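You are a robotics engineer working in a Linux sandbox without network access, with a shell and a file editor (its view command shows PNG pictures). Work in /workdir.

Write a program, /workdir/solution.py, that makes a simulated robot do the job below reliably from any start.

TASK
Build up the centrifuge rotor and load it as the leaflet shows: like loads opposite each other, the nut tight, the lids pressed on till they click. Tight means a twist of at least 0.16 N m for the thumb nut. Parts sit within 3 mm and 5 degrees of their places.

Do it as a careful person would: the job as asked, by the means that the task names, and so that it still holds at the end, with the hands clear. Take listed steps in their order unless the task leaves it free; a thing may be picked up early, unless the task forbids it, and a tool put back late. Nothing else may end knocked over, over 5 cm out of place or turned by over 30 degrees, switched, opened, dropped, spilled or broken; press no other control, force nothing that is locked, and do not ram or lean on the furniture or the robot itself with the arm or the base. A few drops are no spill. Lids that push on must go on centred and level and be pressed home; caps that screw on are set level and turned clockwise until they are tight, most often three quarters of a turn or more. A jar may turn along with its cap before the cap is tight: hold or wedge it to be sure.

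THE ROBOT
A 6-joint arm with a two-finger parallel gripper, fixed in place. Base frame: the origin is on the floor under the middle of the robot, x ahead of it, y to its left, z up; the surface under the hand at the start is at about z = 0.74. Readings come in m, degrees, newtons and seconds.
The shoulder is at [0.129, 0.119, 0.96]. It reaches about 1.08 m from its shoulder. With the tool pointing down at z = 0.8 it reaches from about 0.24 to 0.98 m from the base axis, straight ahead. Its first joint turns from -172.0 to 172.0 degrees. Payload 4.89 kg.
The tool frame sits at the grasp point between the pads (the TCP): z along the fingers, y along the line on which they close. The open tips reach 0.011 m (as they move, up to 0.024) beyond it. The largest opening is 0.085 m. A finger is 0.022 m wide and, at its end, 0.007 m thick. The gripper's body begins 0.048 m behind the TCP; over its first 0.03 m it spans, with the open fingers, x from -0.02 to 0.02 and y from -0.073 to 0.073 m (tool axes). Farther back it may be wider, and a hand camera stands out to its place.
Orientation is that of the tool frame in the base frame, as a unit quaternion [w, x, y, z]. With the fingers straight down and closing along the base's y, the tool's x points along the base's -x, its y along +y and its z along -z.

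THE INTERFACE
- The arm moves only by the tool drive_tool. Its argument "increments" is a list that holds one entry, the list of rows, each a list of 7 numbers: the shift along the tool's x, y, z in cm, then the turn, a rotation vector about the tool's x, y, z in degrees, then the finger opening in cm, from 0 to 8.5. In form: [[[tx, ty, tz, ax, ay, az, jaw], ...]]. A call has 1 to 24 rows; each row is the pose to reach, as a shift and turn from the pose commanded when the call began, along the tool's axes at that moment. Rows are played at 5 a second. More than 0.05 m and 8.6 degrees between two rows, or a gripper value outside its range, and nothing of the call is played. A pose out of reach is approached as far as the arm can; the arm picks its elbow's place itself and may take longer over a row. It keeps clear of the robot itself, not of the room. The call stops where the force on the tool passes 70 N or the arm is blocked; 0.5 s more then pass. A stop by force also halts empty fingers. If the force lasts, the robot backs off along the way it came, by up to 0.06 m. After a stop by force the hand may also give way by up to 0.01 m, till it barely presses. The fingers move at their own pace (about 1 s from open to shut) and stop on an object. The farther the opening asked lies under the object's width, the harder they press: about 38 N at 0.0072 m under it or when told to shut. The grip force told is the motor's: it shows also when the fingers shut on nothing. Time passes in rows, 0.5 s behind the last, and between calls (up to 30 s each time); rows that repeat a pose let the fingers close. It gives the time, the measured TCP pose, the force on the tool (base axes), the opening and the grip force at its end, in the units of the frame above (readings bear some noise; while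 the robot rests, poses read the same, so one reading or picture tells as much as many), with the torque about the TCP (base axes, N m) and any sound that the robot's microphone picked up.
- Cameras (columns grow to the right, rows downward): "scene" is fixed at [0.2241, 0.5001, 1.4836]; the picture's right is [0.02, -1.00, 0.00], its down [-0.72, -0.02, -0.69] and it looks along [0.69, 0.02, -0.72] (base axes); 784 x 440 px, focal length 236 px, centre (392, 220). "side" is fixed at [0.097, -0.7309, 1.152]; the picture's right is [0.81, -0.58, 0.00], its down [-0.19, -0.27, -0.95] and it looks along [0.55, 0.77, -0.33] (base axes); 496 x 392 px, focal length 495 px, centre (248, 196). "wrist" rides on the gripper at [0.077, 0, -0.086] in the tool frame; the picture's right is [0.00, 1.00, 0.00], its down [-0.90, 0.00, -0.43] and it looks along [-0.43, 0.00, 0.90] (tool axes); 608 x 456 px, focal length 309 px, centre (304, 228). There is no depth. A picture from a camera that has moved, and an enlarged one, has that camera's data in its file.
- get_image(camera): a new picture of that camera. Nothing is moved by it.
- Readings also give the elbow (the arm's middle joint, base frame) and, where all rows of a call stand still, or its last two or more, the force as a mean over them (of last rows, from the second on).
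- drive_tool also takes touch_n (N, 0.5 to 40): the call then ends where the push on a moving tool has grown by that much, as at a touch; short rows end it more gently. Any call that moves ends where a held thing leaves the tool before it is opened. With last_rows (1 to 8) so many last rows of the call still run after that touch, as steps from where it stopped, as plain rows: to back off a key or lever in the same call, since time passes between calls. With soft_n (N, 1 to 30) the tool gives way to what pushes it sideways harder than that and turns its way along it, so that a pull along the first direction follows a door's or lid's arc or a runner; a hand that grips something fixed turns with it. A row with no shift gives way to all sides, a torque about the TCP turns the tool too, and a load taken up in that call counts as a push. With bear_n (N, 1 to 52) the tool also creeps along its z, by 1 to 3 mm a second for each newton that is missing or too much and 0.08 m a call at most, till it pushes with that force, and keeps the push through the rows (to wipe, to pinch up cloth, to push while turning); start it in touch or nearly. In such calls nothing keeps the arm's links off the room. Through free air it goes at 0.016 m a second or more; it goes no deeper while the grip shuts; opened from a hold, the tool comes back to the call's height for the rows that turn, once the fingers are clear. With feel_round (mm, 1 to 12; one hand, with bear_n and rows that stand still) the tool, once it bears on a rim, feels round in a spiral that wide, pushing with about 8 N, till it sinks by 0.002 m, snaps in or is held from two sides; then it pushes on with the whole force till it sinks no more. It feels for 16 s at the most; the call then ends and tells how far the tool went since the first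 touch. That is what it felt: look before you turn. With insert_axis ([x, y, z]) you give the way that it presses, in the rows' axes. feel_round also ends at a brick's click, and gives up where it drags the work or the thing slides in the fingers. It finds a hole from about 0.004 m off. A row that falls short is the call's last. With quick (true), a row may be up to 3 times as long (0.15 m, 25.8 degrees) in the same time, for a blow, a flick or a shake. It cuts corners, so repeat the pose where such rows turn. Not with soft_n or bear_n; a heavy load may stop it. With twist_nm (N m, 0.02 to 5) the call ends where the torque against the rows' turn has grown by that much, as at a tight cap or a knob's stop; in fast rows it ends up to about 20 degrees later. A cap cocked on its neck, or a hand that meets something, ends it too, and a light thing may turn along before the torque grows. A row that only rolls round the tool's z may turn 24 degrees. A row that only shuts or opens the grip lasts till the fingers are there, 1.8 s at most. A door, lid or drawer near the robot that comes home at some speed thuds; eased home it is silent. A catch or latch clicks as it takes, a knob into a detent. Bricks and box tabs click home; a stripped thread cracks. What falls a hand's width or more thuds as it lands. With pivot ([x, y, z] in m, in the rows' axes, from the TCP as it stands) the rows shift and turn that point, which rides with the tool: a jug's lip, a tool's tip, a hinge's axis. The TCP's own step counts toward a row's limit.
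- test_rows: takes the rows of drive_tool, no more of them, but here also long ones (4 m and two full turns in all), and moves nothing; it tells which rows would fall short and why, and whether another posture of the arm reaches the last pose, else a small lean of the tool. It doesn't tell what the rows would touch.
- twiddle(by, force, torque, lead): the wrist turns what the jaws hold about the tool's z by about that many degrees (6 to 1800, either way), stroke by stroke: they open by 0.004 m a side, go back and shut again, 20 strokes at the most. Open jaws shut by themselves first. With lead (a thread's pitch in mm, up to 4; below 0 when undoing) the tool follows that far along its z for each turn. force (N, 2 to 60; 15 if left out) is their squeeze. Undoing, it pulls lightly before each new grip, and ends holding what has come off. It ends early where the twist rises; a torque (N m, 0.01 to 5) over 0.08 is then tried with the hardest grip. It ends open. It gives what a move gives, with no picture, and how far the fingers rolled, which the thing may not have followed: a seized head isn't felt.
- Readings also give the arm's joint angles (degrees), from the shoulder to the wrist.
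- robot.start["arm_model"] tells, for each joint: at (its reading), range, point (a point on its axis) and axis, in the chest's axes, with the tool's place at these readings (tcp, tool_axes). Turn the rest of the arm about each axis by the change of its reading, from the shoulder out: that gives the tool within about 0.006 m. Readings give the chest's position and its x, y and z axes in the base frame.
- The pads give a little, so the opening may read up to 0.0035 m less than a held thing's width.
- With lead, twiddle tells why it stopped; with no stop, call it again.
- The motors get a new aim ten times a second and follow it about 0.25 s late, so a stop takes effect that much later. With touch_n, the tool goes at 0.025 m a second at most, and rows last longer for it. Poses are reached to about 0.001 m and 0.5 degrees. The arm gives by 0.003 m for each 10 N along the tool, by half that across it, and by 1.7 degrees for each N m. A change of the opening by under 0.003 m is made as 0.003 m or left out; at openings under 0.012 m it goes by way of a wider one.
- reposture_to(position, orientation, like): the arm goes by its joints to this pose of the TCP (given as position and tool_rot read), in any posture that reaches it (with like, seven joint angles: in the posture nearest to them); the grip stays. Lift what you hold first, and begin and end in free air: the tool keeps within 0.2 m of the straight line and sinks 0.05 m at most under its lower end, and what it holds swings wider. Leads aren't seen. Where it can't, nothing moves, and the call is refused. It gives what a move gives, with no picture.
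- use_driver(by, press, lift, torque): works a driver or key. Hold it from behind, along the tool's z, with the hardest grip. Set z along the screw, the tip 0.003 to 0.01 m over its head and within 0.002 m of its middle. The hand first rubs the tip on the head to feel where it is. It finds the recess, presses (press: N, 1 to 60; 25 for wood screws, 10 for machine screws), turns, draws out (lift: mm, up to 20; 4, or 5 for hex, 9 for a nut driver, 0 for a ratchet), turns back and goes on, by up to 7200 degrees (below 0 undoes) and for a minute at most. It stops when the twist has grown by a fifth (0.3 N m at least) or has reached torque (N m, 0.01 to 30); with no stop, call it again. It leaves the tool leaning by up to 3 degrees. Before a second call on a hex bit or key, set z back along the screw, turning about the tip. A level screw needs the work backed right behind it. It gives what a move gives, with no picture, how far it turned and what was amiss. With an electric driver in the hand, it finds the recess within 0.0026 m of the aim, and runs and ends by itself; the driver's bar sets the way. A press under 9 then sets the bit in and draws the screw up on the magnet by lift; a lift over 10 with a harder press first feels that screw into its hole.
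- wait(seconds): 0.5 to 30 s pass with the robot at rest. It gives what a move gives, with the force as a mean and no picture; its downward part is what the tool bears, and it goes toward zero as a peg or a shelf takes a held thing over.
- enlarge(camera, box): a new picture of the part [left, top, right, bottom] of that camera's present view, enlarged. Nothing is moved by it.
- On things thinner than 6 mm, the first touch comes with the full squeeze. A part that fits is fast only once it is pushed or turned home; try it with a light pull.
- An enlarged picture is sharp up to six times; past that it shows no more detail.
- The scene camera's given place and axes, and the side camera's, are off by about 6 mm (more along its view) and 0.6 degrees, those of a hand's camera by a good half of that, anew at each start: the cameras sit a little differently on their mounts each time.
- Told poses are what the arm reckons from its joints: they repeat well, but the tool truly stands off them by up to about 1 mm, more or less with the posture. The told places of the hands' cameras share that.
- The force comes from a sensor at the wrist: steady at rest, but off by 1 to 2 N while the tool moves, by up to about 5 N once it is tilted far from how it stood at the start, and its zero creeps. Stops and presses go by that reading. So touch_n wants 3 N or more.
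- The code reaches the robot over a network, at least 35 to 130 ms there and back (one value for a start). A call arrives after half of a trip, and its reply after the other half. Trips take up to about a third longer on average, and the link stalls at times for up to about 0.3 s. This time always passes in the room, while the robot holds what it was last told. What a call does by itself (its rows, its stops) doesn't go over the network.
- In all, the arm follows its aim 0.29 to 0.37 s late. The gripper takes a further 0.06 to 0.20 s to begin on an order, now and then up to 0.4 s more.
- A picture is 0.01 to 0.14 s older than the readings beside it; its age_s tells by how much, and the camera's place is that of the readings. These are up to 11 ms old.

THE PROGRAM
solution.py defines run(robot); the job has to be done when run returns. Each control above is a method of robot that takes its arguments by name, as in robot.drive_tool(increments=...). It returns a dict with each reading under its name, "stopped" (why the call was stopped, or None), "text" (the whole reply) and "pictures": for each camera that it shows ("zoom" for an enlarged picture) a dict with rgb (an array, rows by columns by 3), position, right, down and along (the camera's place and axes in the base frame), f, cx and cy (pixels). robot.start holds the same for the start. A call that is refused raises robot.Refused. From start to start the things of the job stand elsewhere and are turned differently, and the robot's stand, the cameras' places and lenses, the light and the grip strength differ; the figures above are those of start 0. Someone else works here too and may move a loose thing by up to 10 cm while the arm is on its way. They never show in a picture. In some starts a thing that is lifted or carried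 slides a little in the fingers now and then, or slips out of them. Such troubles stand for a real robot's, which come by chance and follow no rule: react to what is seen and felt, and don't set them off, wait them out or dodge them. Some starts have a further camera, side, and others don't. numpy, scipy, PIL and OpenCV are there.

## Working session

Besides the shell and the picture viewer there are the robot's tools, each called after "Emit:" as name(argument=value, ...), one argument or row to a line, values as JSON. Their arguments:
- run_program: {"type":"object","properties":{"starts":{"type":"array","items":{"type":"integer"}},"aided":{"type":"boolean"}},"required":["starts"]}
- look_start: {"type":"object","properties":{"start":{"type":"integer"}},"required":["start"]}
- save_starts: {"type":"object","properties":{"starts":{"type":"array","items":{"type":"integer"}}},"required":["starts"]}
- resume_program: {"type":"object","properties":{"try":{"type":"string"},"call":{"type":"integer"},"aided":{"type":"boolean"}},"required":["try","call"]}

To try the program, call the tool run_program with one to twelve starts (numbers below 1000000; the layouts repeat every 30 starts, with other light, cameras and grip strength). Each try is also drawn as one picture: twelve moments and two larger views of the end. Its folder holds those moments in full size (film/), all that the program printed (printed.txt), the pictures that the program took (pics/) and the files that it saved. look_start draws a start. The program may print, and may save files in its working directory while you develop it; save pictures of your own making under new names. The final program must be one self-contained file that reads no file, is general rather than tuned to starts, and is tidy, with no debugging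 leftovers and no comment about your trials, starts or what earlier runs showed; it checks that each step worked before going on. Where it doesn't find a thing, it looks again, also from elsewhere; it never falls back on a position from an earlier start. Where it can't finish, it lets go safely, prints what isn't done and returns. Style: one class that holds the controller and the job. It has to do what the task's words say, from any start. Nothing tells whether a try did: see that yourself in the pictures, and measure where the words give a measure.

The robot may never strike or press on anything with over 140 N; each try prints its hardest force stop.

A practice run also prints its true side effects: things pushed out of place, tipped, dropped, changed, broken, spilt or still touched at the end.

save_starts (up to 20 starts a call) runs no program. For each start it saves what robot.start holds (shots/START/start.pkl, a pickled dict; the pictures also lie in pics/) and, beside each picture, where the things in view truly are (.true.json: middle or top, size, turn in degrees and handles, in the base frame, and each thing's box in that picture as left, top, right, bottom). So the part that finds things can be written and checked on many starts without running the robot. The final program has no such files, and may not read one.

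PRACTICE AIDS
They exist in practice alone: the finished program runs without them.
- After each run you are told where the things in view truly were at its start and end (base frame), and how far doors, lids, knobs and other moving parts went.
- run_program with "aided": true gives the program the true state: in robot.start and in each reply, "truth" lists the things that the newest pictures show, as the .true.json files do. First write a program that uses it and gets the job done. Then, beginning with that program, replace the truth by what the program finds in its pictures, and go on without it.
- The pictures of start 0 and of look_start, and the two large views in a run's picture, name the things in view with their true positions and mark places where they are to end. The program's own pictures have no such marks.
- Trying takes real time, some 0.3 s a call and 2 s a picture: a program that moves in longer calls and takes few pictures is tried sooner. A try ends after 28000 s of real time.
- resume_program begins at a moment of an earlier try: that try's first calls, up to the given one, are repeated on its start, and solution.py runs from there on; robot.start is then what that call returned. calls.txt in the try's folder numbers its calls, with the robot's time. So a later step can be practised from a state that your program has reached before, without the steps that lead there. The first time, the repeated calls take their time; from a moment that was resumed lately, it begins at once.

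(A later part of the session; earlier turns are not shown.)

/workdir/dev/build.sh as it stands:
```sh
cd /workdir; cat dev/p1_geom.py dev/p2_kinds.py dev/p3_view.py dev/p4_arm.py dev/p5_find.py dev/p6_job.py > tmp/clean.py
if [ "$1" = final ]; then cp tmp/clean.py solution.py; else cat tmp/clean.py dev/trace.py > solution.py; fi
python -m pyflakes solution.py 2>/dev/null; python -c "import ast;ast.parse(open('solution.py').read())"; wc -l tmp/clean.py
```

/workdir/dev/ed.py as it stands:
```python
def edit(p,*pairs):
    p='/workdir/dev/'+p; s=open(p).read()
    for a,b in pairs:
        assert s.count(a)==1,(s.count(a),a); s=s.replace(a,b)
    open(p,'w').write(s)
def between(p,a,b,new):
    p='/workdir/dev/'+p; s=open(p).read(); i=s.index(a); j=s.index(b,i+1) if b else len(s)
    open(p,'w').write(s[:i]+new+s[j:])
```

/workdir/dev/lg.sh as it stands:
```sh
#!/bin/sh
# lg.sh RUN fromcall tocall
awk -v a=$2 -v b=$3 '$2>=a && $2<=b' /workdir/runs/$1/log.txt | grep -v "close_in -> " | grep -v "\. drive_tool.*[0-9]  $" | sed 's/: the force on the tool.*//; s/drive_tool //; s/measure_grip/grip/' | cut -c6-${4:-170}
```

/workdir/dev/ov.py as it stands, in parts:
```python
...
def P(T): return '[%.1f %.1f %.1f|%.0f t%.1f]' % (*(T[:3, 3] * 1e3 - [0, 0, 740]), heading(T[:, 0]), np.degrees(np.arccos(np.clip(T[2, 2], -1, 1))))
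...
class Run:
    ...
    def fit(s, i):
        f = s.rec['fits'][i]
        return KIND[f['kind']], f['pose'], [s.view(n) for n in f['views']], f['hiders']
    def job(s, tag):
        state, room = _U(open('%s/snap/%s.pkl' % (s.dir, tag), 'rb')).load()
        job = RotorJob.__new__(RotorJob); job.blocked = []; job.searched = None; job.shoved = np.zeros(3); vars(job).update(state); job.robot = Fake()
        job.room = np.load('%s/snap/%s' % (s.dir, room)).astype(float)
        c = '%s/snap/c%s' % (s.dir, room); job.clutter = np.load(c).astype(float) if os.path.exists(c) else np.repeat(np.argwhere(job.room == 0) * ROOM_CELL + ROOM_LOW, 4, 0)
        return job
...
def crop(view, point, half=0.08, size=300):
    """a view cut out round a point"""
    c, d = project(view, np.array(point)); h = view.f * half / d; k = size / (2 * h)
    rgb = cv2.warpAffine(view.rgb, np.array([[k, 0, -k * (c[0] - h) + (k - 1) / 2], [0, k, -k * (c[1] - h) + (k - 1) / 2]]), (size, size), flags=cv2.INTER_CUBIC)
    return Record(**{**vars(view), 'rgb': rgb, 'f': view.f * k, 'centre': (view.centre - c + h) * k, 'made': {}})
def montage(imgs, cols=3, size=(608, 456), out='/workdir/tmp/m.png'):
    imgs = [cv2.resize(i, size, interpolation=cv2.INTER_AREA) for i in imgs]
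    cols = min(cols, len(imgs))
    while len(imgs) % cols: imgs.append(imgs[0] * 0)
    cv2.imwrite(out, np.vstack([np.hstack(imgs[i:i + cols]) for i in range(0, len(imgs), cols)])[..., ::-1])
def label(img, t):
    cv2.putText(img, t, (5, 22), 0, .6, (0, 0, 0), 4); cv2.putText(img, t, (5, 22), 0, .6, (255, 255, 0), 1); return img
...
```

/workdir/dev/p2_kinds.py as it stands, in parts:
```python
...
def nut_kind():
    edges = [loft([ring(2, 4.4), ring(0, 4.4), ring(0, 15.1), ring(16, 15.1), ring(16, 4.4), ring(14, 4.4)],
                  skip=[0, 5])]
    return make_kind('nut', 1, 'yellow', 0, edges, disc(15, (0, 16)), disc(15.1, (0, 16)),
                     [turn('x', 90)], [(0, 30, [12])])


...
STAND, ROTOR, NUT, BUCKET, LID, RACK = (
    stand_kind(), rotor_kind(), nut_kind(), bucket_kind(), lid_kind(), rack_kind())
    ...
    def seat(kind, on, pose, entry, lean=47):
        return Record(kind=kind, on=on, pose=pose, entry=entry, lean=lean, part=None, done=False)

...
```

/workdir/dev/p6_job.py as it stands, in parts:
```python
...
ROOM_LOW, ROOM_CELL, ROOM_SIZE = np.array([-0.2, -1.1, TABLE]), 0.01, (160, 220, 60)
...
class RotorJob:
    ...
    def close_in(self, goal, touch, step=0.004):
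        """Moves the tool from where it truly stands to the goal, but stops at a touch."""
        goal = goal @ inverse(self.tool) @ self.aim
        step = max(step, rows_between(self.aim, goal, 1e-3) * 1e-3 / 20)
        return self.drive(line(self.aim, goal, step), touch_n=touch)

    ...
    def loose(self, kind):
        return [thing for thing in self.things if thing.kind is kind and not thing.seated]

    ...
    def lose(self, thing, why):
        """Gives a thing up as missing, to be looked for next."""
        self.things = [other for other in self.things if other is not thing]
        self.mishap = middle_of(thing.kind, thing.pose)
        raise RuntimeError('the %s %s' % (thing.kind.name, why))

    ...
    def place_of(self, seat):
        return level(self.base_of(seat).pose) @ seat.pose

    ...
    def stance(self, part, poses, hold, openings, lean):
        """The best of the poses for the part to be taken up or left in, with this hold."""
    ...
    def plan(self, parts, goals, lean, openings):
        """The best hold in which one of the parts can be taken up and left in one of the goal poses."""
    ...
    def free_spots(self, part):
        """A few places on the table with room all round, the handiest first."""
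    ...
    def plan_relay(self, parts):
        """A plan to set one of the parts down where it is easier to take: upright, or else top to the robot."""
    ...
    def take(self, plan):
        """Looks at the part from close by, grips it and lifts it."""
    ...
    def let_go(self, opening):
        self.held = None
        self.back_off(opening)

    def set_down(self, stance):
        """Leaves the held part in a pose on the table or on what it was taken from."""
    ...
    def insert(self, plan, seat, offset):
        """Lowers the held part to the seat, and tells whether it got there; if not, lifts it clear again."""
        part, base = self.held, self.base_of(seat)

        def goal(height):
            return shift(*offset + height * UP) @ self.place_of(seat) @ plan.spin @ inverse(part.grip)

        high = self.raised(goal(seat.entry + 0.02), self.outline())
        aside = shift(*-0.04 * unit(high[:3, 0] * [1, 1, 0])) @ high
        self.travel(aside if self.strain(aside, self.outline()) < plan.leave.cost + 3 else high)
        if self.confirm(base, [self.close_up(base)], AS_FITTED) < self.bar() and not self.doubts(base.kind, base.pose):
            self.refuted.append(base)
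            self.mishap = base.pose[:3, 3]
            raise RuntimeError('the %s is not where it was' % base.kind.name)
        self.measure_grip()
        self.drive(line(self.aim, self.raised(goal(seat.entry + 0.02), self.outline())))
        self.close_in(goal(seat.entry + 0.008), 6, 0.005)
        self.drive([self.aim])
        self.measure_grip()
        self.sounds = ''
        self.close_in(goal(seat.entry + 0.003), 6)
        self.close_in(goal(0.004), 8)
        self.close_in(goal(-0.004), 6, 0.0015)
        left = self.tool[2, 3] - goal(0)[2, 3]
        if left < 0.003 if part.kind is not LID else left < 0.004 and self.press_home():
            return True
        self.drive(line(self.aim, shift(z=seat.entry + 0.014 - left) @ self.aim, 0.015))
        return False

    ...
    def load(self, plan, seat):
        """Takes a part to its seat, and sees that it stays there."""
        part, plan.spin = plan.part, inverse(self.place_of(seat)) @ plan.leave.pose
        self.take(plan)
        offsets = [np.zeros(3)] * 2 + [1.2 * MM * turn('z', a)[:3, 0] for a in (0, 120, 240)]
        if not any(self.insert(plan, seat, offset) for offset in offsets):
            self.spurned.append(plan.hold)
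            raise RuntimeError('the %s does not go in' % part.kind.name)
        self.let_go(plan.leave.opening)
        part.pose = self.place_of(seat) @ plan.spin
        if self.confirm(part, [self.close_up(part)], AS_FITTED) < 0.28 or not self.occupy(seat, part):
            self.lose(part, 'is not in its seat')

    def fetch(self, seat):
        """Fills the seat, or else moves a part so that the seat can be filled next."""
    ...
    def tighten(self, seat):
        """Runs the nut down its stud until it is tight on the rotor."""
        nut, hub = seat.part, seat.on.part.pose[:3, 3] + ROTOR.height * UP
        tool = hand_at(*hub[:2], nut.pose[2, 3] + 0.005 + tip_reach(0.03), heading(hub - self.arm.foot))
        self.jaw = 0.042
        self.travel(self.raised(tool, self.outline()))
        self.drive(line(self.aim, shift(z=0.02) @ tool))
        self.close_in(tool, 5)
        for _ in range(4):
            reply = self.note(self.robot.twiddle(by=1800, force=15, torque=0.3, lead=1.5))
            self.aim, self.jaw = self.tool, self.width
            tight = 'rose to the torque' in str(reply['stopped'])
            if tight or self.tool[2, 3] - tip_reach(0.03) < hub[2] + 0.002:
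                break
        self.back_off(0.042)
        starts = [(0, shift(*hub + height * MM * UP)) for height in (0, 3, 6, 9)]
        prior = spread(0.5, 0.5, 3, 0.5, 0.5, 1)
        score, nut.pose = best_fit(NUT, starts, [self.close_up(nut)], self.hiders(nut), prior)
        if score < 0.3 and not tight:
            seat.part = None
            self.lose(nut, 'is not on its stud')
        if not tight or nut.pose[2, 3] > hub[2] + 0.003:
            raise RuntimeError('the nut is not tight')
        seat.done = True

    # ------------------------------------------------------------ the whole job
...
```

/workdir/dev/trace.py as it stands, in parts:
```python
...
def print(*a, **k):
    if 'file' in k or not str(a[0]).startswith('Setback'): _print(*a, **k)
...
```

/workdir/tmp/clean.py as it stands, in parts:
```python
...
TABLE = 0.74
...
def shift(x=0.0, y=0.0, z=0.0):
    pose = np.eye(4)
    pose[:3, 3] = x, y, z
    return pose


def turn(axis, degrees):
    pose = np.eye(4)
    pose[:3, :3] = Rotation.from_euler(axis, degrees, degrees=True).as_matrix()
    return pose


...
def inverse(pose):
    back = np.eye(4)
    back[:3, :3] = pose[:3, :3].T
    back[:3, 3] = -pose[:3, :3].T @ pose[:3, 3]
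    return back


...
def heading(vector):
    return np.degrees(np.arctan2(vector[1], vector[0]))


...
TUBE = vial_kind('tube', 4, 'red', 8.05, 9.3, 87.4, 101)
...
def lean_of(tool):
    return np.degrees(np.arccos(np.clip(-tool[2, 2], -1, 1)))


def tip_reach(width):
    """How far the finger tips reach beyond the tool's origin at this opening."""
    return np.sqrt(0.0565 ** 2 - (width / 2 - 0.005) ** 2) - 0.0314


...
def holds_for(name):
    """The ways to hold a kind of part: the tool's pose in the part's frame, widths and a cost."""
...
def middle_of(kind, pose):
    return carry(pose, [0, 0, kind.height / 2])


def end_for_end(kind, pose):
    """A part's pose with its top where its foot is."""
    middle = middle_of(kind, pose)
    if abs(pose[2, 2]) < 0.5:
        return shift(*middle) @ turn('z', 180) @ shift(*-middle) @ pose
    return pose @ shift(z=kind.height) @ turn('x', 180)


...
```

```bash
cd /workdir; python dev/ov.py 030_start108 14 15 16 17 18 19 20; python - <<'E'
import sys; sys.path.insert(0,'dev')
from ov import *
r=Run('030_start108')
for i in range(14,22): f=r.rec['fits'][i]; print(i,f['call'],f['kind'],P(f['pose']),round(f['score'],2))
for i in range(119,150):
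    n,kw,rep=r.rec['replies'][i]
    if n in('drive_tool','twiddle'): print(i+1,n,{k:v for k,v in kw.items() if k!='increments'},rep['clock'],np.round(np.array(rep['position'])*1e3-[0,0,740],1),rep['force'],rep['grip_width'],rep['grip_force'],(rep['stopped'] or '')[:30],rep.get('heard',''))
E
```

```text
14 123 nut [680.5 330.3 -0.0|119 t0.0] 0.78
15 129 rotor [582.3 188.9 46.0|91 t0.0] 0.73
16 130 nut [621.0 189.6 143.6|91 t0.1] 0.72
17 134 nut [582.2 188.9 102.7|91 t0.4] 0.66
18 140 nut [579.0 188.6 91.0|91 t0.0] 0.4
19 150 nut [582.1 189.7 82.4|0 t0.1] 0.78
20 160 nut [582.8 188.8 81.6|0 t0.1] 0.77
21 171 nut [582.9 189.1 80.7|0 t0.2] 0.71
120 drive_tool {} 191.8 [679.9 330.5 166.7] [0.1, -0.4, 0.3] 0.0481 0.0  
122 drive_tool {} 193.8 [679.9 330.6  82.6] [0.7, 0.2, -0.3] 0.0481 0.1  
124 drive_tool {'touch_n': 5} 195.3 [680.2 330.3  73.7] [0.2, 0.0, 0.5] 0.0481 0.1  
125 drive_tool {'touch_n': 5} 198.5 [681.  330.2  28.5] [0.2, 0.0, 0.1] 0.0481 0.0  
126 drive_tool {} 200.2 [681.  330.2  28.6] [0.0, 0.2, 0.3] 0.0291 26.6  
127 drive_tool {} 201.6 [680.7 330.   68.2] [0.5, 0.0, -0.8] 0.0291 26.3  
128 drive_tool {} 204.1 [621.2 189.9 172.4] [0.5, -0.3, -0.4] 0.0291 26.1  
131 drive_tool {} 205.6 [582.4 189.4 173.8] [0.1, 0.5, -1.0] 0.0291 26.4  
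132 drive_tool {'touch_n': 6} 208.8 [582.2 189.2 131.7] [-0.4, -0.6, -0.6] 0.0276 30.9  
133 drive_tool {} 209.7 [582.2 189.2 131.7] [-0.1, -0.7, -0.7] 0.0276 31.0  
135 drive_tool {'touch_n': 6} 211.1 [582.4 189.1 126.9] [0.0, 0.3, -0.9] 0.0276 30.8  
136 drive_tool {'touch_n': 8} 212.1 [582.4 189.1 123.7] [0.3, -0.2, -0.6] 0.0276 30.4  
137 drive_tool {'touch_n': 6} 214.0 [582.8 188.7 116.3] [0.4, 0.0, -0.8] 0.0276 31.2  
138 drive_tool {} 215.6 [582.7 188.7 116.4] [0.3, -0.2, 0.2] 0.038 0.1  
139 drive_tool {} 217.3 [582.5 188.5 171.6] [0.4, 0.0, -0.2] 0.038 0.1  
141 drive_tool {} 219.4 [581.5 188.9 168.3] [0.4, 0.4, 0.0] 0.0421 0.2  
142 drive_tool {} 220.3 [581.8 189.2 140.3] [0.4, 0.3, 1.3] 0.0421 0.1  
143 drive_tool {'touch_n': 5} 222.2 [582.3 188.7 120.1] [0.9, 0.5, 0.6] 0.0421 0.0  
144 twiddle {'by': 1800, 'force': 15, 'torque': 0.3, 'lead': 1.5} 225.4 [582.3 188.8 122.1] [0.1, -0.1, -0.1] 0.0 24.9 the jaws are shut, and hold no 
145 twiddle {'by': 1800, 'force': 15, 'torque': 0.3, 'lead': 1.5} 227.6 [582.3 188.8 122.1] [0.2, 0.2, -0.1] 0.0 24.6 the jaws are shut, and hold no 
146 twiddle {'by': 1800, 'force': 15, 'torque': 0.3, 'lead': 1.5} 229.8 [582.3 188.8 122.1] [0.1, 0.0, 0.0] 0.0 24.1 the jaws are shut, and hold no 
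147 twiddle {'by': 1800, 'force': 15, 'torque': 0.3, 'lead': 1.5} 232.1 [582.3 188.8 122.1] [0.0, 0.1, 0.1] 0.0 24.6 the jaws are shut, and hold no 
148 drive_tool {} 234.0 [582.2 188.7 122.2] [0.5, 0.1, 0.1] 0.0424 0.0  
149 drive_tool {} 235.8 [581.7 188.8 176.7] [0.0, 0.3, -0.2] 0.0424 0.0  
```

View /workdir/tmp/m.png

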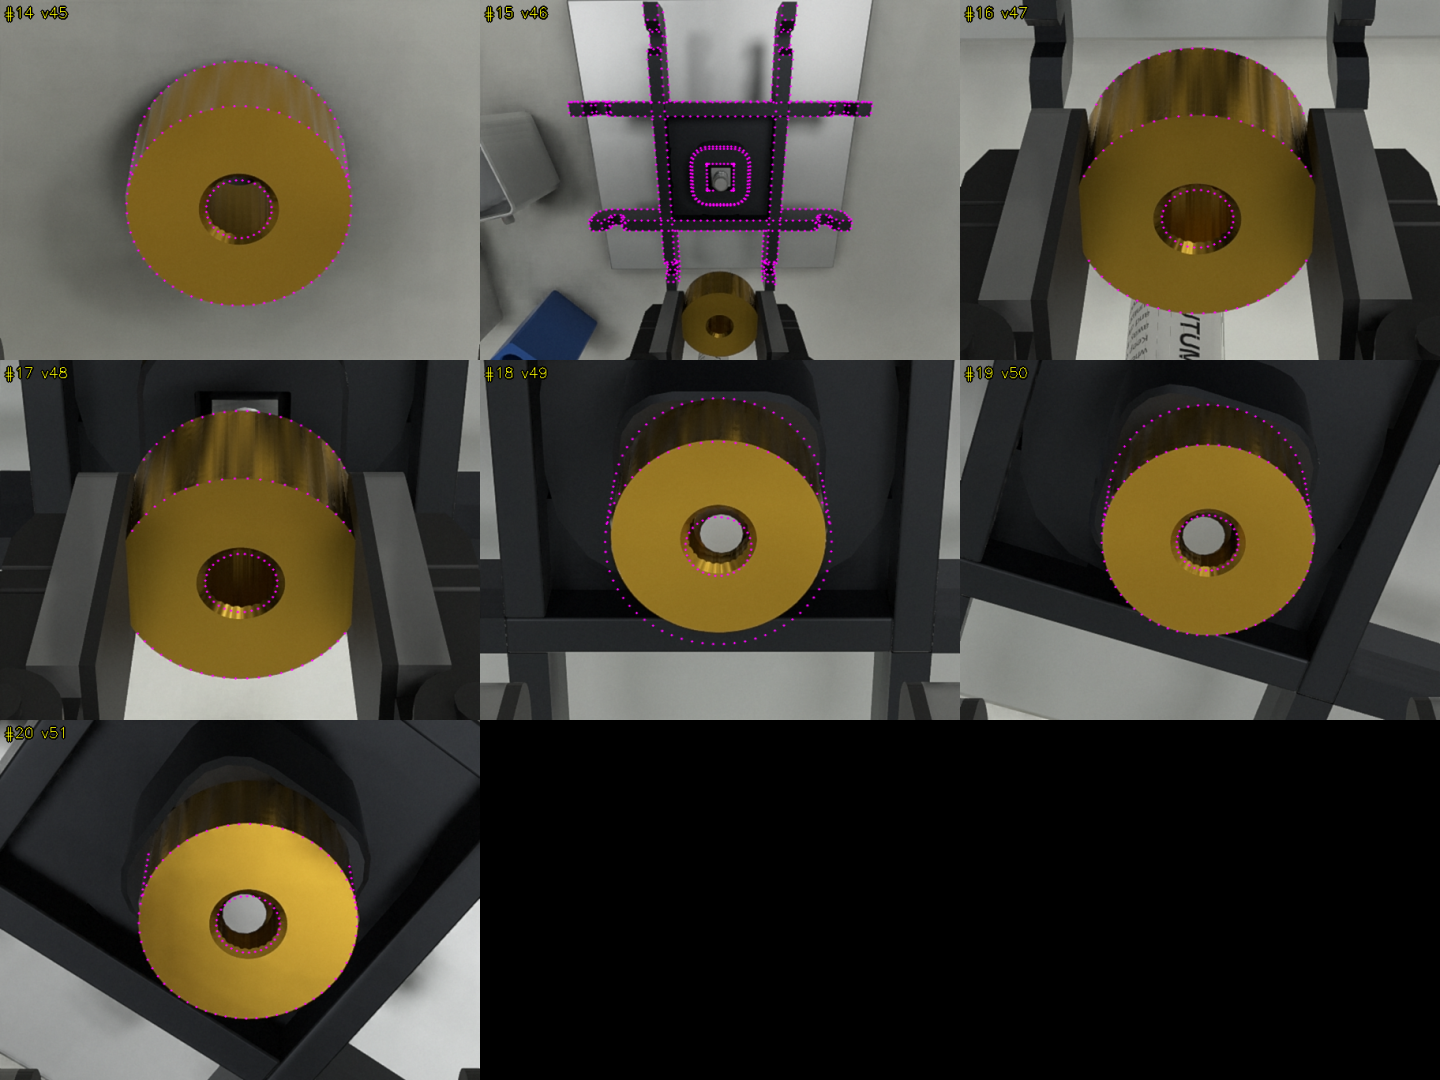

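```bash
cd /workdir; python - <<'E'
import sys; sys.path.insert(0,'dev')
from ov import *
imgs=[]
for name,ids in (('030_start108',(8,14)),('030_start109',None),('030_start110',None),('030_start111',None),('030_start112',None)):
    r=Run(name)
    if ids is None: ids=[i for i,f in enumerate(r.rec['fits']) if f['kind']=='nut' and len(f['views'])==1 and f['pose'][2,3]<.745][-1:]
    for i in ids:
        k,pose,views,H=r.fit(i)
        imgs.append(label(crop(views[0],middle_of(k,pose),0.02,480).rgb,'%s #%d'%(name,i)))
montage(imgs,3,(480,480))
E
grep -il "nut" runs/*/log.txt | xargs grep -c "nut slipped\|CHAOS nut" | grep -v ":0"
```

```text
runs/018_start17/log.txt:1
runs/019_start25/log.txt:1
runs/026_start41/log.txt:1
runs/026_start43/log.txt:1
runs/030_start108/log.txt:1
```

View /workdir/tmp/m.png

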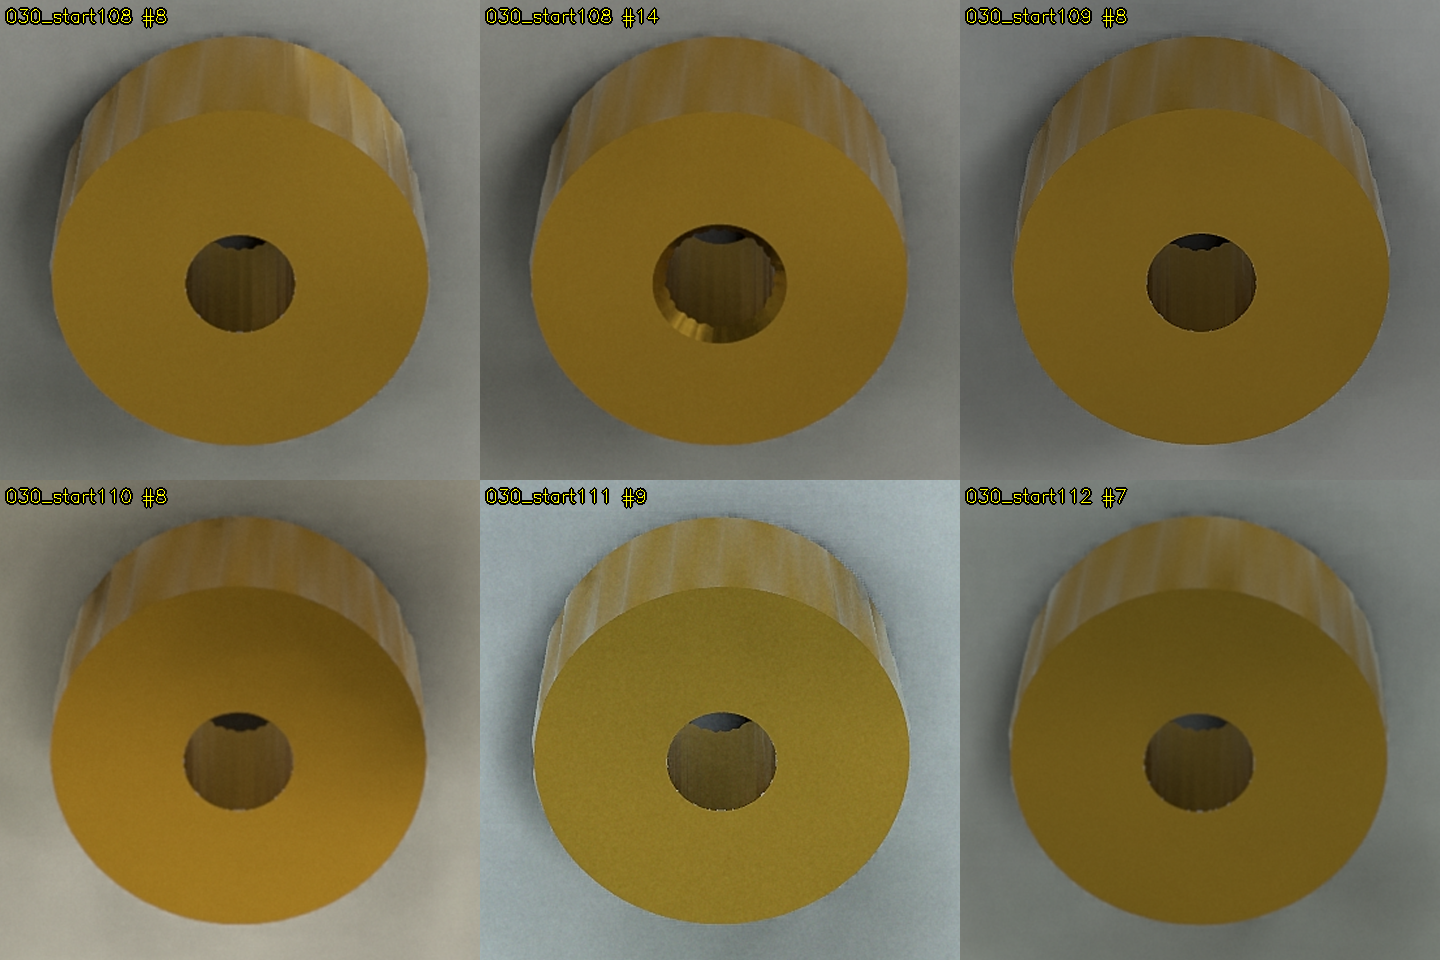

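```bash
cd /workdir; for f in runs/01[89]*/log.txt runs/02[56]*/log.txt runs/030*/log.txt; do awk '/advance ======== nut/{n=1} /advance ======== bucket/{n=0} n&&/insert ->/{printf "%s ", $NF}' $f; done; echo; for f in runs/01[89]*/log.txt runs/02[56]*/log.txt runs/030*/log.txt; do awk '/advance ======== nut/{n=1} /advance ======== bucket/{n=0} n&&/twidd/{c++} n&&/tighten ->/{printf "%s:%s ", c, $7}' $f; done; echo; for r in 018_start17 019_start25 026_start41 026_start43; do grep "add -> nut" runs/$r/log.txt; done; sh dev/lg.sh 030_start112 185 215 170; sh dev/lg.sh 030_start112 505 525 170
```

```text
-1.1 -0.9 -1.0 -0.5 -0.9 2.3 -1.2 -1.3 -1.7 -1.1 -0.8 -1.3 -1.2 -1.3 -1.2 -1.4 -1.0 -0.7 -1.1 -1.1 -1.2 -0.9 -1.3 -1.6 -0.3 -0.4 -3.7 -1.7 -1.1 -1.0 -0.8 -1.2 -0.7 
3:331.4 3:89.0 3:245.8 3:275.4 3:189.4 3:114.0 3:275.0 3:214.0 3:282.5 3:236.1 3:300.0 3:217.6 3:163.3 3:177.8 3:235.1 3:170.7 3:300.7 3:118.9 3:133.8 3:129.6 3:331.3 3:199.6 3:88.7 3:307.5 3:245.3 3:276.2 3:114.0 3:275.4 3:214.2 3:198.6 3:282.1 3:240.8 
 388  116     add -> nut[683.2 360.2 -0.0|2 t0.0] q0.74 r0.10
 493  115     add -> nut[692.9 315.8 11.9|0 t0.6] q0.73 r0.15
 425  116     add -> nut[690.9 61.7 9.8|-74 t44.9] q0.67 r0.12
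1312  231     add -> nut[503.6 320.4 0.0|1 t0.0] q0.78 r0.16
 185      . drive 6 z 91.6 [1.1, -0.7, 1.4] [0.13, 0.05, -0.01] 0.0401 stopped in row 6: F  
 185     insert -> True left -0.7
 188     confirm -> bucket q0.74 [637.8 132.6 11.6|-1 t0.0] (-0.2 -0.2 0.0|0.0 -0.0 -0.2) #32
 188     occupy -> seat err (-0.2 -0.2 0.0|0.0 -0.0 -0.2)
 188  advance ======== bucket 5 clock 455.3
 189    plan -> cost 1.4 (hold 1.0 w40 take 0.0 o58 lean 0 leave 0.4 o48 lean 0) [733.3 417.9 -0.0|14 t0.0]
 193      confirm -> bucket q0.74 [733.6 417.1 -0.0|15 t0.0] (-0.2 -0.1 -0.0|0.0 -0.0 0.1) #34
 198      !! take the bucket did not come between the fingers clock 469.8
 198  advance ======== bucket 5 clock 469.8
 198   search [0.734 0.417 0.773]
 212     confirm -> rotor q0.52 [639.1 198.9 45.9|88 t0.1] (-0.0 0.4 -0.0|0.0 0.0 -0.3) #35
 212     add -> bucket[717.6 497.8 0.0|15 t0.0] q0.43 r0.20
 212    revise -> missing []
 212  advance ======== bucket 5 clock 487.9
 213    plan -> cost 1.7 (hold 0.0 w40 take 0.0 o58 lean 0 leave 1.7 o44 lean 0) [717.6 497.8 0.0|15 t0.0]
 505      grip -> q0.64 (0.2 -0.1 0.4|-0.0 0.1 -0.1) foot [ 0.3 -0.1  0.4] #148
 509      grip -> q0.54 (0.3 -0.1 0.4|-0.0 0.1 -0.1) foot [ 0.4 -0.1  0.4] #149
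 511      . drive 8 z 134.8 [-0.4, -1.1, 2.0] [0.17, 0.0, -0.01] 0.0415 stopped in row 4: F  
 512      . drive 6 z 134.8 [-0.1, -0.7, 1.9] [0.13, 0.04, -0.02] 0.0415 stopped in row 4: F  
 513     insert -> False left 31.2
 515      confirm -> bucket q0.70 [573.1 201.5 11.6|88 t0.0] (0.1 0.1 0.0|-0.0 0.0 -0.3) #150
 516      grip -> q0.64 (0.2 -0.1 0.4|-0.0 0.1 -0.1) foot [ 0.3 -0.1  0.4] #151
 520      grip -> q0.56 (0.3 -0.1 0.3|-0.0 0.1 -0.1) foot [ 0.4 -0.1  0.3] #152
 523      . drive 6 z 126.3 [0.0, -0.8, 2.4] [0.1, 0.04, -0.01] 0.0415 stopped in row 5: F  
 524      . drive 26 z 125.1 [0.4, -1.3, 2.7] [0.18, 0.03, -0.02] 0.0415 stopped in row 11: F {'heard': 'snap'}
 524     insert -> True left 0.6
```

```bash
cd /workdir; python - <<'E'
import sys; sys.path.insert(0,'dev')
from ed import *
edit('p2_kinds.py',("[turn('x', 90)], [(0, 30, [12])])","[turn('x', 90)], [(0, 30, [12, 8, 4])])"))
edit('p6_job.py',('''        self.close_in(goal(-0.004), 6, 0.0015)
''','''        self.close_in(goal(-0.007 if part.kind is NUT else -0.004), 6, 0.0015)
'''),
('''        self.let_go(plan.leave.opening)
        part.pose = self.place_of(seat) @ plan.spin
''','''        if part.kind is NUT and part.pose[2, 3] < self.place_of(seat)[2, 3] - 0.0045:
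            self.set_down(part.origin)
            part.pose = end_for_end(NUT, part.pose)
            raise RuntimeError('the nut slides over the thread, so it is upside down')
        self.let_go(plan.leave.opening)
        part.pose = self.place_of(seat) @ plan.spin
'''),
('''            if tight or self.tool[2, 3] - tip_reach(0.03) < hub[2] + 0.002:
''','''            if reply['stopped'] or self.tool[2, 3] - tip_reach(0.03) < hub[2] + 0.002:
'''),
('''        if score < 0.3 and not tight:
            seat.part = None
            self.lose(nut, 'is not on its stud')
        if not tight or nut.pose[2, 3] > hub[2] + 0.003:
            raise RuntimeError('the nut is not tight')
''','''        if score < 0.3 and not tight:
            seat.part = None
            self.lose(nut, 'is not on its stud')
        if not tight or nut.pose[2, 3] > hub[2] + 0.003:
            self.setbacks += 3
            raise RuntimeError('the nut is not tight')
'''))
E
grep -h twidd runs/0[123]*/log.txt | sed 's/.*\] [0-9.]* //; s/{.*//' | sort | uniq -c
sh dev/build.sh; cat > tmp/nf.py <<'E'
import sys; sys.path.insert(0,'dev')
from ov import *
print(len(holds_for('nut')))
for a in sys.argv[1:]:
    name,tag=a.split(':'); r=Run(name); job=r.job(tag); seat=next(s for s in job.seats if not s.done)
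    part=job.loose(NUT)[0]
    class Done(BaseException): pass
    def show(p): print('  cost %.1f (hold %.1f take %.1f o%d lean %d leave %.1f o%d lean %d)' % (p.cost, p.hold.cost, p.take.cost, p.take.opening * 1e3, lean_of(p.take.tool), p.leave.cost, p.leave.opening * 1e3, lean_of(p.leave.tool)), (inverse(p.take.pose)@p.take.tool@shift(z=tip_reach(.03)))[:3,3].round(4)*1e3,P(p.take.pose),P(p.leave.pose))
    def load(p,s): show(p); raise Done
    job.take=show; job.load=load; job.shove=lambda p:print('shove')
    def sd(st): part.pose=st.pose
    job.set_down=sd
    for flip in (0,1):
        if flip: part.pose=end_for_end(NUT,part.pose)
        print(a,flip); t0=time.process_time()
        for i in range(5):
            try: job.fetch(seat)
            except Done: break
        print('  %.0fs'%(time.process_time()-t0))
E
python tmp/nf.py 030_start108:a118 030_start109:a$(ls runs/030_start109/snap | grep '^a' | sed 's/a//; s/.pkl//' | sort -n | sed -n 3p)
```

```text
    169  
      1 the grip shut on nothing 
      4 the jaws are shut, and hold nothing 
     53 the twist at the wrist rose to the torque asked for 
1644 tmp/clean.py
192
030_start108:a118 0
  cost 0.2 (hold 0.0 take 0.2 o48 lean 0 leave 0.0 o38 lean 0) [-0. -0.  4.] [679.9 330.3 0.0|119 t0.0] [582.0 188.7 91.0|91 t0.0]
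  0s
030_start108:a118 1
shove
shove
shove
shove
shove
  94s
030_start109:a91 0
  cost 0.3 (hold 0.0 take 0.2 o48 lean 0 leave 0.2 o38 lean 0) [ 0. -0.  4.] [462.8 347.7 -0.0|119 t0.0] [408.2 114.5 90.9|97 t0.0]
  0s
030_start109:a91 1
  cost 8.9 (hold 2.0 take 2.7 o48 lean 29 leave 4.2 o44 lean 59) [-0.   2.   7.5] [462.8 347.7 16.0|-151 t180.0] [437.7 462.3 15.1|107 t90.0]
  cost 0.0 (hold 0.0 take 0.0 o48 lean 0 leave 0.0 o44 lean 0) [-0.  8. 12.] [437.7 462.3 15.1|107 t90.0] [556.1 465.1 15.1|130 t90.0]
  cost 13.0 (hold 2.5 take 7.5 o48 lean 45 leave 3.0 o38 lean 45) [0. 0. 8.] [556.1 465.1 15.1|130 t90.0] [408.2 114.5 90.9|97 t0.0]
  41s
```

```bash
cd /workdir; cat > tmp/nf2.py <<'E'
import sys; sys.path.insert(0,'dev')
from ov import *
r=Run('030_start108'); job=r.job('a118'); part=job.loose(NUT)[0]; part.pose=end_for_end(NUT,part.pose)
spots=job.free_spots(part); print(np.round(spots,2))
turns=list(itertools.product((-90,-60,-120),(0,180)))
goals=[shift(x,y,TABLE)@turn('z',heading([x,y])+yaw)@NUT.rests[1]@turn('z',spin) for (x,y),(yaw,spin) in itertools.product(spots,turns)]
poses=[part.pose@turn('z',a) for a in range(0,360,30)]
for h in holds_for('nut'):
    L=[min(lean_of(p@h.tool) for p in s) for s in (poses,goals)]
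    if L[0]<65 and L[1]<62:
        print(np.round(L),(h.tool@shift(z=tip_reach(.03)))[:3,3].round(4)*1e3,h.cost,round(job.stance(part,poses,h,h.openings,65).cost,1),round(job.stance(part,goals,h,[44,38],62).cost,1))
E
python tmp/nf2.py
```

```text
[[0.55 0.37]
 [0.7  0.37]
 [0.55 0.49]]
[30. 60.] [ 0.  -4.  18.9] 0.0 inf inf
[30. 60.] [ 0.  -2.  15.5] 1.0 inf inf
[45. 45.] [ 0.  -5.7 17.7] 0.0 inf 8.1
[45. 45.] [ 0.  -2.8 14.8] 1.0 inf 7.3
[60. 30.] [ 0.  -6.9 16. ] 0.0 inf 4.5
[60. 30.] [ 0.  -3.5 14. ] 1.0 inf 3.8
[60. 30.] [-0.   6.9 16. ] 0.0 inf 2.6
[60. 30.] [-0.   3.5 14. ] 1.0 inf 2.6
[45. 45.] [-0.   5.7 17.7] 0.0 inf 6.6
[45. 45.] [-0.   2.8 14.8] 1.0 inf 5.8
[30. 60.] [-0.   4.  18.9] 0.0 inf inf
[30. 60.] [-0.   2.  15.5] 1.0 inf inf
[30. 60.] [ 0.  -4.  14.9] 0.5 inf inf
[30. 60.] [ 0.  -2.  11.5] 1.5 inf inf
[30. 60.] [0. 0. 8.] 2.5 2.5 inf
[45. 45.] [ 0.  -5.7 13.7] 0.5 inf inf
[45. 45.] [ 0.  -2.8 10.8] 1.5 inf 8.8
[45. 45.] [0. 0. 8.] 2.5 inf inf
[60. 30.] [ 0.  -6.9 12. ] 0.5 inf 4.3
[60. 30.] [ 0.  -3.5 10. ] 1.5 inf 3.6
[60. 30.] [0. 0. 8.] 2.5 inf 3.2
[60. 30.] [-0.   6.9 12. ] 0.5 inf 2.9
[60. 30.] [-0.   3.5 10. ] 1.5 inf 3.1
[60. 30.] [0. 0. 8.] 2.5 inf 2.4
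[45. 45.] [-0.   5.7 13.7] 0.5 inf inf
[45. 45.] [-0.   2.8 10.8] 1.5 inf 7.2
[45. 45.] [0. 0. 8.] 2.5 inf inf
[30. 60.] [-0.   4.  14.9] 0.5 inf inf
[30. 60.] [-0.   2.  11.5] 1.5 inf inf
[30. 60.] [0. 0. 8.] 2.5 2.5 inf
[30. 60.] [ 0.  -4.  10.9] 1.0 inf inf
[30. 60.] [ 0.  -2.   7.5] 2.0 2.4 inf
[30. 60.] [0. 0. 4.] 3.0 2.0 inf
[45. 45.] [ 0.  -5.7  9.7] 1.0 inf inf
[45. 45.] [ 0.  -2.8  6.8] 2.0 3.9 inf
[45. 45.] [0. 0. 4.] 3.0 3.9 inf
[60. 30.] [ 0.  -6.9  8. ] 1.0 inf 4.1
[60. 30.] [ 0.  -3.5  6. ] 2.0 inf 3.5
[60. 30.] [0. 0. 4.] 3.0 inf 3.1
[60. 30.] [-0.   6.9  8. ] 1.0 inf 3.3
[60. 30.] [-0.   3.5  6. ] 2.0 inf 3.2
[60. 30.] [0. 0. 4.] 3.0 inf 2.3
[45. 45.] [-0.   5.7  9.7] 1.0 inf inf
[45. 45.] [-0.   2.8  6.8] 2.0 inf inf
[45. 45.] [0. 0. 4.] 3.0 inf inf
[30. 60.] [-0.   4.  10.9] 1.0 inf inf
[30. 60.] [-0.   2.   7.5] 2.0 2.4 inf
[30. 60.] [0. 0. 4.] 3.0 2.0 inf
```

```bash
cd /workdir; python - <<'E'
import sys; sys.path.insert(0,'dev')
from ed import *
between('p6_job.py','    def plan_relay(self, parts):','    # ------------------------------------------------------------ handling','''    def plan_relay(self, parts):
        """A plan to set one of the parts down where it is easier to take: upright, top to the robot, or on its side."""
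        parts = sorted(parts, key=lambda part: np.linalg.norm(part.pose[:2, 3] - self.tool[:2, 3]))
        ways = [(0, range(0, 360, 30), [0]), (1, (-90, -60, -120), (0, 180)), (1, range(0, 181, 30), (0, 180))]
        for (rest, yaws, spins), part in itertools.product(ways, parts):
            if rest == 0 and part.kind is TUBE:
                continue
            goals = [shift(x, y, TABLE) @ turn('z', heading([x, y]) + yaw) @ part.kind.rests[rest] @ turn('z', spin)
                     for (x, y), yaw, spin in itertools.product(self.free_spots(part), yaws, spins)]
            plan = goals and self.plan([part], goals, 62, (14, 8))
            if plan:
                return plan
        return None

''')
E
sh dev/build.sh; sed -i 's/for flip in (0,1)/for flip in (1,)/' tmp/nf.py
t(){ echo $1:a$(grep -m1 "======== nut" runs/$1/log.txt | awk '{print $2}'); }
python tmp/nf.py 030_start108:a118 $(t 030_start110) $(t 030_start111) $(t 025_start29) > tmp/o1 & python tmp/nf.py $(t 030_start112) $(t 030_start113) $(t 030_start114) $(t 025_start30) > tmp/o2; wait; cat tmp/o1 tmp/o2 | cut -c1-150
```

```text
1644 tmp/clean.py
192
030_start108:a118 1
  cost 9.0 (hold 2.0 take 3.9 o48 lean 44 leave 3.1 o44 lean 45) [ 0.  -2.8  6.8] [679.9 330.3 16.0|59 t180.0] [543.4 365.5 15.1|124 t90.0]
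  cost 0.5 (hold 0.0 take 0.0 o48 lean 0 leave 0.5 o44 lean 0) [-0. -8. 12.] [543.4 365.5 15.1|124 t90.0] [523.3 377.3 15.1|-25 t90.0]
  cost 7.5 (hold 0.5 take 3.9 o48 lean 45 leave 3.1 o38 lean 45) [-0.   5.7  2.3] [523.3 377.3 15.1|155 t90.0] [582.0 188.7 91.0|91 t0.0]
  51s
030_start110:a92 1
  cost 10.0 (hold 2.0 take 4.9 o48 lean 44 leave 3.1 o44 lean 45) [-0.   2.8  6.8] [367.2 375.0 16.0|121 t180.0] [375.9 345.4 15.1|133 t90.0]
  cost 0.0 (hold 0.0 take 0.0 o48 lean 0 leave 0.0 o44 lean 0) [-0.  8. 12.] [375.9 345.4 15.1|133 t90.0] [375.9 345.4 15.1|133 t90.0]
  cost 0.0 (hold 0.0 take 0.0 o48 lean 0 leave 0.0 o44 lean 0) [-0.  8. 12.] [375.9 345.4 15.1|133 t90.0] [375.9 345.4 15.1|133 t90.0]
  cost 0.0 (hold 0.0 take 0.0 o48 lean 0 leave 0.0 o44 lean 0) [-0.  8. 12.] [375.9 345.4 15.1|133 t90.0] [375.9 345.4 15.1|133 t90.0]
  cost 0.0 (hold 0.0 take 0.0 o48 lean 0 leave 0.0 o44 lean 0) [-0.  8. 12.] [375.9 345.4 15.1|133 t90.0] [375.9 345.4 15.1|133 t90.0]
  124s
030_start111:a91 1
  cost 14.2 (hold 2.0 take 5.1 o48 lean 44 leave 7.1 o44 lean 45) [-0.   2.8  6.8] [663.0 170.7 16.0|0 t180.0] [645.8 165.6 15.1|134 t90.0]
  cost 0.0 (hold 0.0 take 0.0 o48 lean 0 leave 0.0 o44 lean 0) [-0.  8. 12.] [645.8 165.6 15.1|134 t90.0] [496.2 -85.1 15.1|51 t90.0]
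  cost 0.0 (hold 0.0 take 0.0 o48 lean 0 leave 0.0 o44 lean 0) [-0.  8. 12.] [496.2 -85.1 15.1|51 t90.0] [496.2 -85.1 15.1|51 t90.0]
  cost 0.0 (hold 0.0 take 0.0 o48 lean 0 leave 0.0 o44 lean 0) [-0.  8. 12.] [496.2 -85.1 15.1|51 t90.0] [496.2 -85.1 15.1|51 t90.0]
  cost 0.0 (hold 0.0 take 0.0 o48 lean 0 leave 0.0 o44 lean 0) [-0.  8. 12.] [496.2 -85.1 15.1|51 t90.0] [496.2 -85.1 15.1|51 t90.0]
  118s
025_start29:a92 1
  cost 8.9 (hold 2.0 take 3.9 o48 lean 44 leave 3.1 o44 lean 45) [-0.   2.8  6.8] [401.7 554.3 16.0|149 t180.0] [437.5 522.8 15.1|110 t90.0]
  cost 6.8 (hold 0.0 take 3.8 o48 lean 45 leave 3.0 o38 lean 45) [-0.   5.7  6.3] [437.5 522.8 15.1|110 t90.0] [567.4 163.0 90.9|89 t0.0]
  10s
192
030_start112:a91 1
  cost 19.8 (hold 3.0 take 9.8 o37 lean 45 leave 7.1 o44 lean 45) [-0.  0.  4.] [782.4 277.6 16.0|55 t180.0] [573.4 35.5 15.1|-56 t90.0]
  cost 0.5 (hold 0.0 take 0.0 o48 lean 0 leave 0.5 o44 lean 0) [-0. -8. 12.] [573.4 35.5 15.1|124 t90.0] [523.6 347.1 15.1|-27 t90.0]
  cost 0.0 (hold 0.0 take 0.0 o48 lean 0 leave 0.0 o44 lean 0) [-0.  8. 12.] [523.6 347.1 15.1|153 t90.0] [526.7 344.4 15.1|123 t90.0]
  cost 0.0 (hold 0.0 take 0.0 o48 lean 0 leave 0.0 o44 lean 0) [-0.  8. 12.] [526.7 344.4 15.1|123 t90.0] [526.7 344.4 15.1|123 t90.0]
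  cost 0.0 (hold 0.0 take 0.0 o48 lean 0 leave 0.0 o44 lean 0) [-0.  8. 12.] [526.7 344.4 15.1|123 t90.0] [526.7 344.4 15.1|123 t90.0]
  160s
030_start113:a92 1
  cost 10.1 (hold 2.0 take 5.0 o48 lean 44 leave 3.1 o44 lean 45) [-0.   2.8  6.8] [305.7 393.2 16.0|122 t180.0] [407.3 553.3 15.1|114 t90.0]
  cost 0.0 (hold 0.0 take 0.0 o48 lean 0 leave 0.0 o44 lean 0) [-0.  8. 12.] [407.3 553.3 15.1|114 t90.0] [495.0 616.2 15.1|141 t90.0]
  cost 13.2 (hold 2.5 take 7.7 o48 lean 45 leave 3.0 o38 lean 45) [0. 0. 8.] [495.0 616.2 15.1|141 t90.0] [536.1 282.4 90.9|121 t0.0]
  36s
030_start114:a91 1
  cost 13.8 (hold 3.0 take 7.4 o48 lean 45 leave 3.4 o44 lean 45) [0. 0. 4.] [503.9 401.1 16.0|90 t180.0] [558.0 400.8 15.1|96 t90.0]
  cost 5.1 (hold 2.5 take 2.6 o48 lean 0 leave 0.0 o44 lean 0) [-0. -0.  8.] [558.0 400.8 15.1|96 t90.0] [646.5 464.7 15.1|126 t90.0]
  cost 0.0 (hold 0.0 take 0.0 o48 lean 0 leave 0.0 o44 lean 0) [ 0.  8. 12.] [646.5 464.7 15.1|126 t90.0] [646.5 464.7 15.1|126 t90.0]
  cost 0.0 (hold 0.0 take 0.0 o48 lean 0 leave 0.0 o44 lean 0) [ 0.  8. 12.] [646.5 464.7 15.1|126 t90.0] [646.5 464.7 15.1|126 t90.0]
  cost 0.0 (hold 0.0 take 0.0 o48 lean 0 leave 0.0 o44 lean 0) [ 0.  8. 12.] [646.5 464.7 15.1|126 t90.0] [646.5 464.7 15.1|126 t90.0]
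  122s
025_start30:a91 1
  cost 11.1 (hold 2.0 take 5.9 o48 lean 45 leave 3.2 o44 lean 45) [0.  2.8 6.8] [756.7 327.9 16.0|59 t180.0] [455.0 376.2 15.1|-141 t90.0]
  cost 0.3 (hold 0.0 take 0.3 o48 lean 0 leave 0.0 o44 lean 0) [-0.  8. 12.] [455.0 376.2 15.1|-141 t90.0] [525.8 495.5 15.1|133 t90.0]
  cost 14.9 (hold 2.5 take 9.4 o48 lean 45 leave 3.0 o38 lean 45) [-0.  0.  8.] [525.8 495.5 15.1|133 t90.0] [587.6 178.1 90.9|88 t0.0]
  56s
```

```bash
cd /workdir; cat > tmp/nf3.py <<'E'
import sys; sys.path.insert(0,'dev')
from ov import *
r=Run('030_start110'); job=r.job('a92'); part=job.loose(NUT)[0]
things=job.things; room=job.room
job.things=[part]; job.room=np.ones(ROOM_SIZE)
H=[h for h in holds_for('nut') if abs(lean_of(h.tool)-45)<1]
print('     ',' '.join('%5d'%y for y in range(-180,180,30)))
for rad in (.35,.45,.5,.55,.6,.65,.7,.75,.8):
    row=[]
    for yaw in range(-180,180,30):
        x,y=job.arm.foot[:2]+rad*np.array([np.cos(.6),np.sin(.6)])
        g=shift(x,y,TABLE)@turn('z',heading([x,y])+yaw)@NUT.rests[1]
        row.append(min(job.stance(part,[g@turn('z',a) for a in (0,180)],h,h.openings,65).cost for h in H))
    print('%.2f '%rad,' '.join('%5.1f'%c for c in row))
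job.things=things; job.room=room
part.pose=shift(.3759,.3454,TABLE)@turn('z',133-180)@NUT.rests[1]
print(P(part.pose),[(t.kind.name,P(t.pose)) for t in things if np.linalg.norm(t.pose[:2,3]-part.pose[:2,3])<.25])
E
python tmp/nf3.py
```

```text
       -180  -150  -120   -90   -60   -30     0    30    60    90   120   150
0.35    3.1   4.8   inf   inf   inf   inf   3.2   3.0   3.0   3.0   3.0   3.0
0.45    3.1   3.2   4.8   inf   inf   3.7   3.0   3.0   3.0   3.0   3.0   3.0
0.50    3.1   3.1   3.9   4.9   4.8   3.2   3.1   3.0   3.0   3.0   3.0   3.0
0.55    3.2   3.1   3.0   3.9   3.8   3.2   3.1   3.0   3.0   3.0   3.0   3.1
0.60    3.2   3.1   3.0   3.1   3.1   3.2   3.1   3.0   3.0   3.0   3.0   3.1
0.65    3.2   3.1   3.0   3.0   3.1   3.2   3.1   3.0   3.0   4.3   3.0   3.1
0.70    3.2   3.1   3.0   3.0   3.0   3.2   3.1   3.0   inf   inf   inf   3.1
0.75    3.2   3.1   3.0   3.0   3.0   3.2   3.1   3.8   inf   inf   inf   4.2
0.80    3.2   3.1   3.0   3.0   3.0   3.2   3.1   inf   inf   inf   inf   inf
[381.8 350.9 15.1|-47 t90.0] [('stand', '[539.4 275.1 -0.0|73 t0.0]'), ('rotor', '[539.2 275.3 45.9|72 t0.0]'), ('yellow adapter', '[333.6 236.0 -0.0|19 t0.0]'), ('nut', '[381.8 350.9 15.1|-47 t90.0]'), ('bucket', '[520.0 467.9 -0.0|31 t0.0]'), ('bucket', '[344.8 469.3 0.0|55 t0.0]'), ('bucket', '[350.7 589.4 -0.0|93 t0.0]')]
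```

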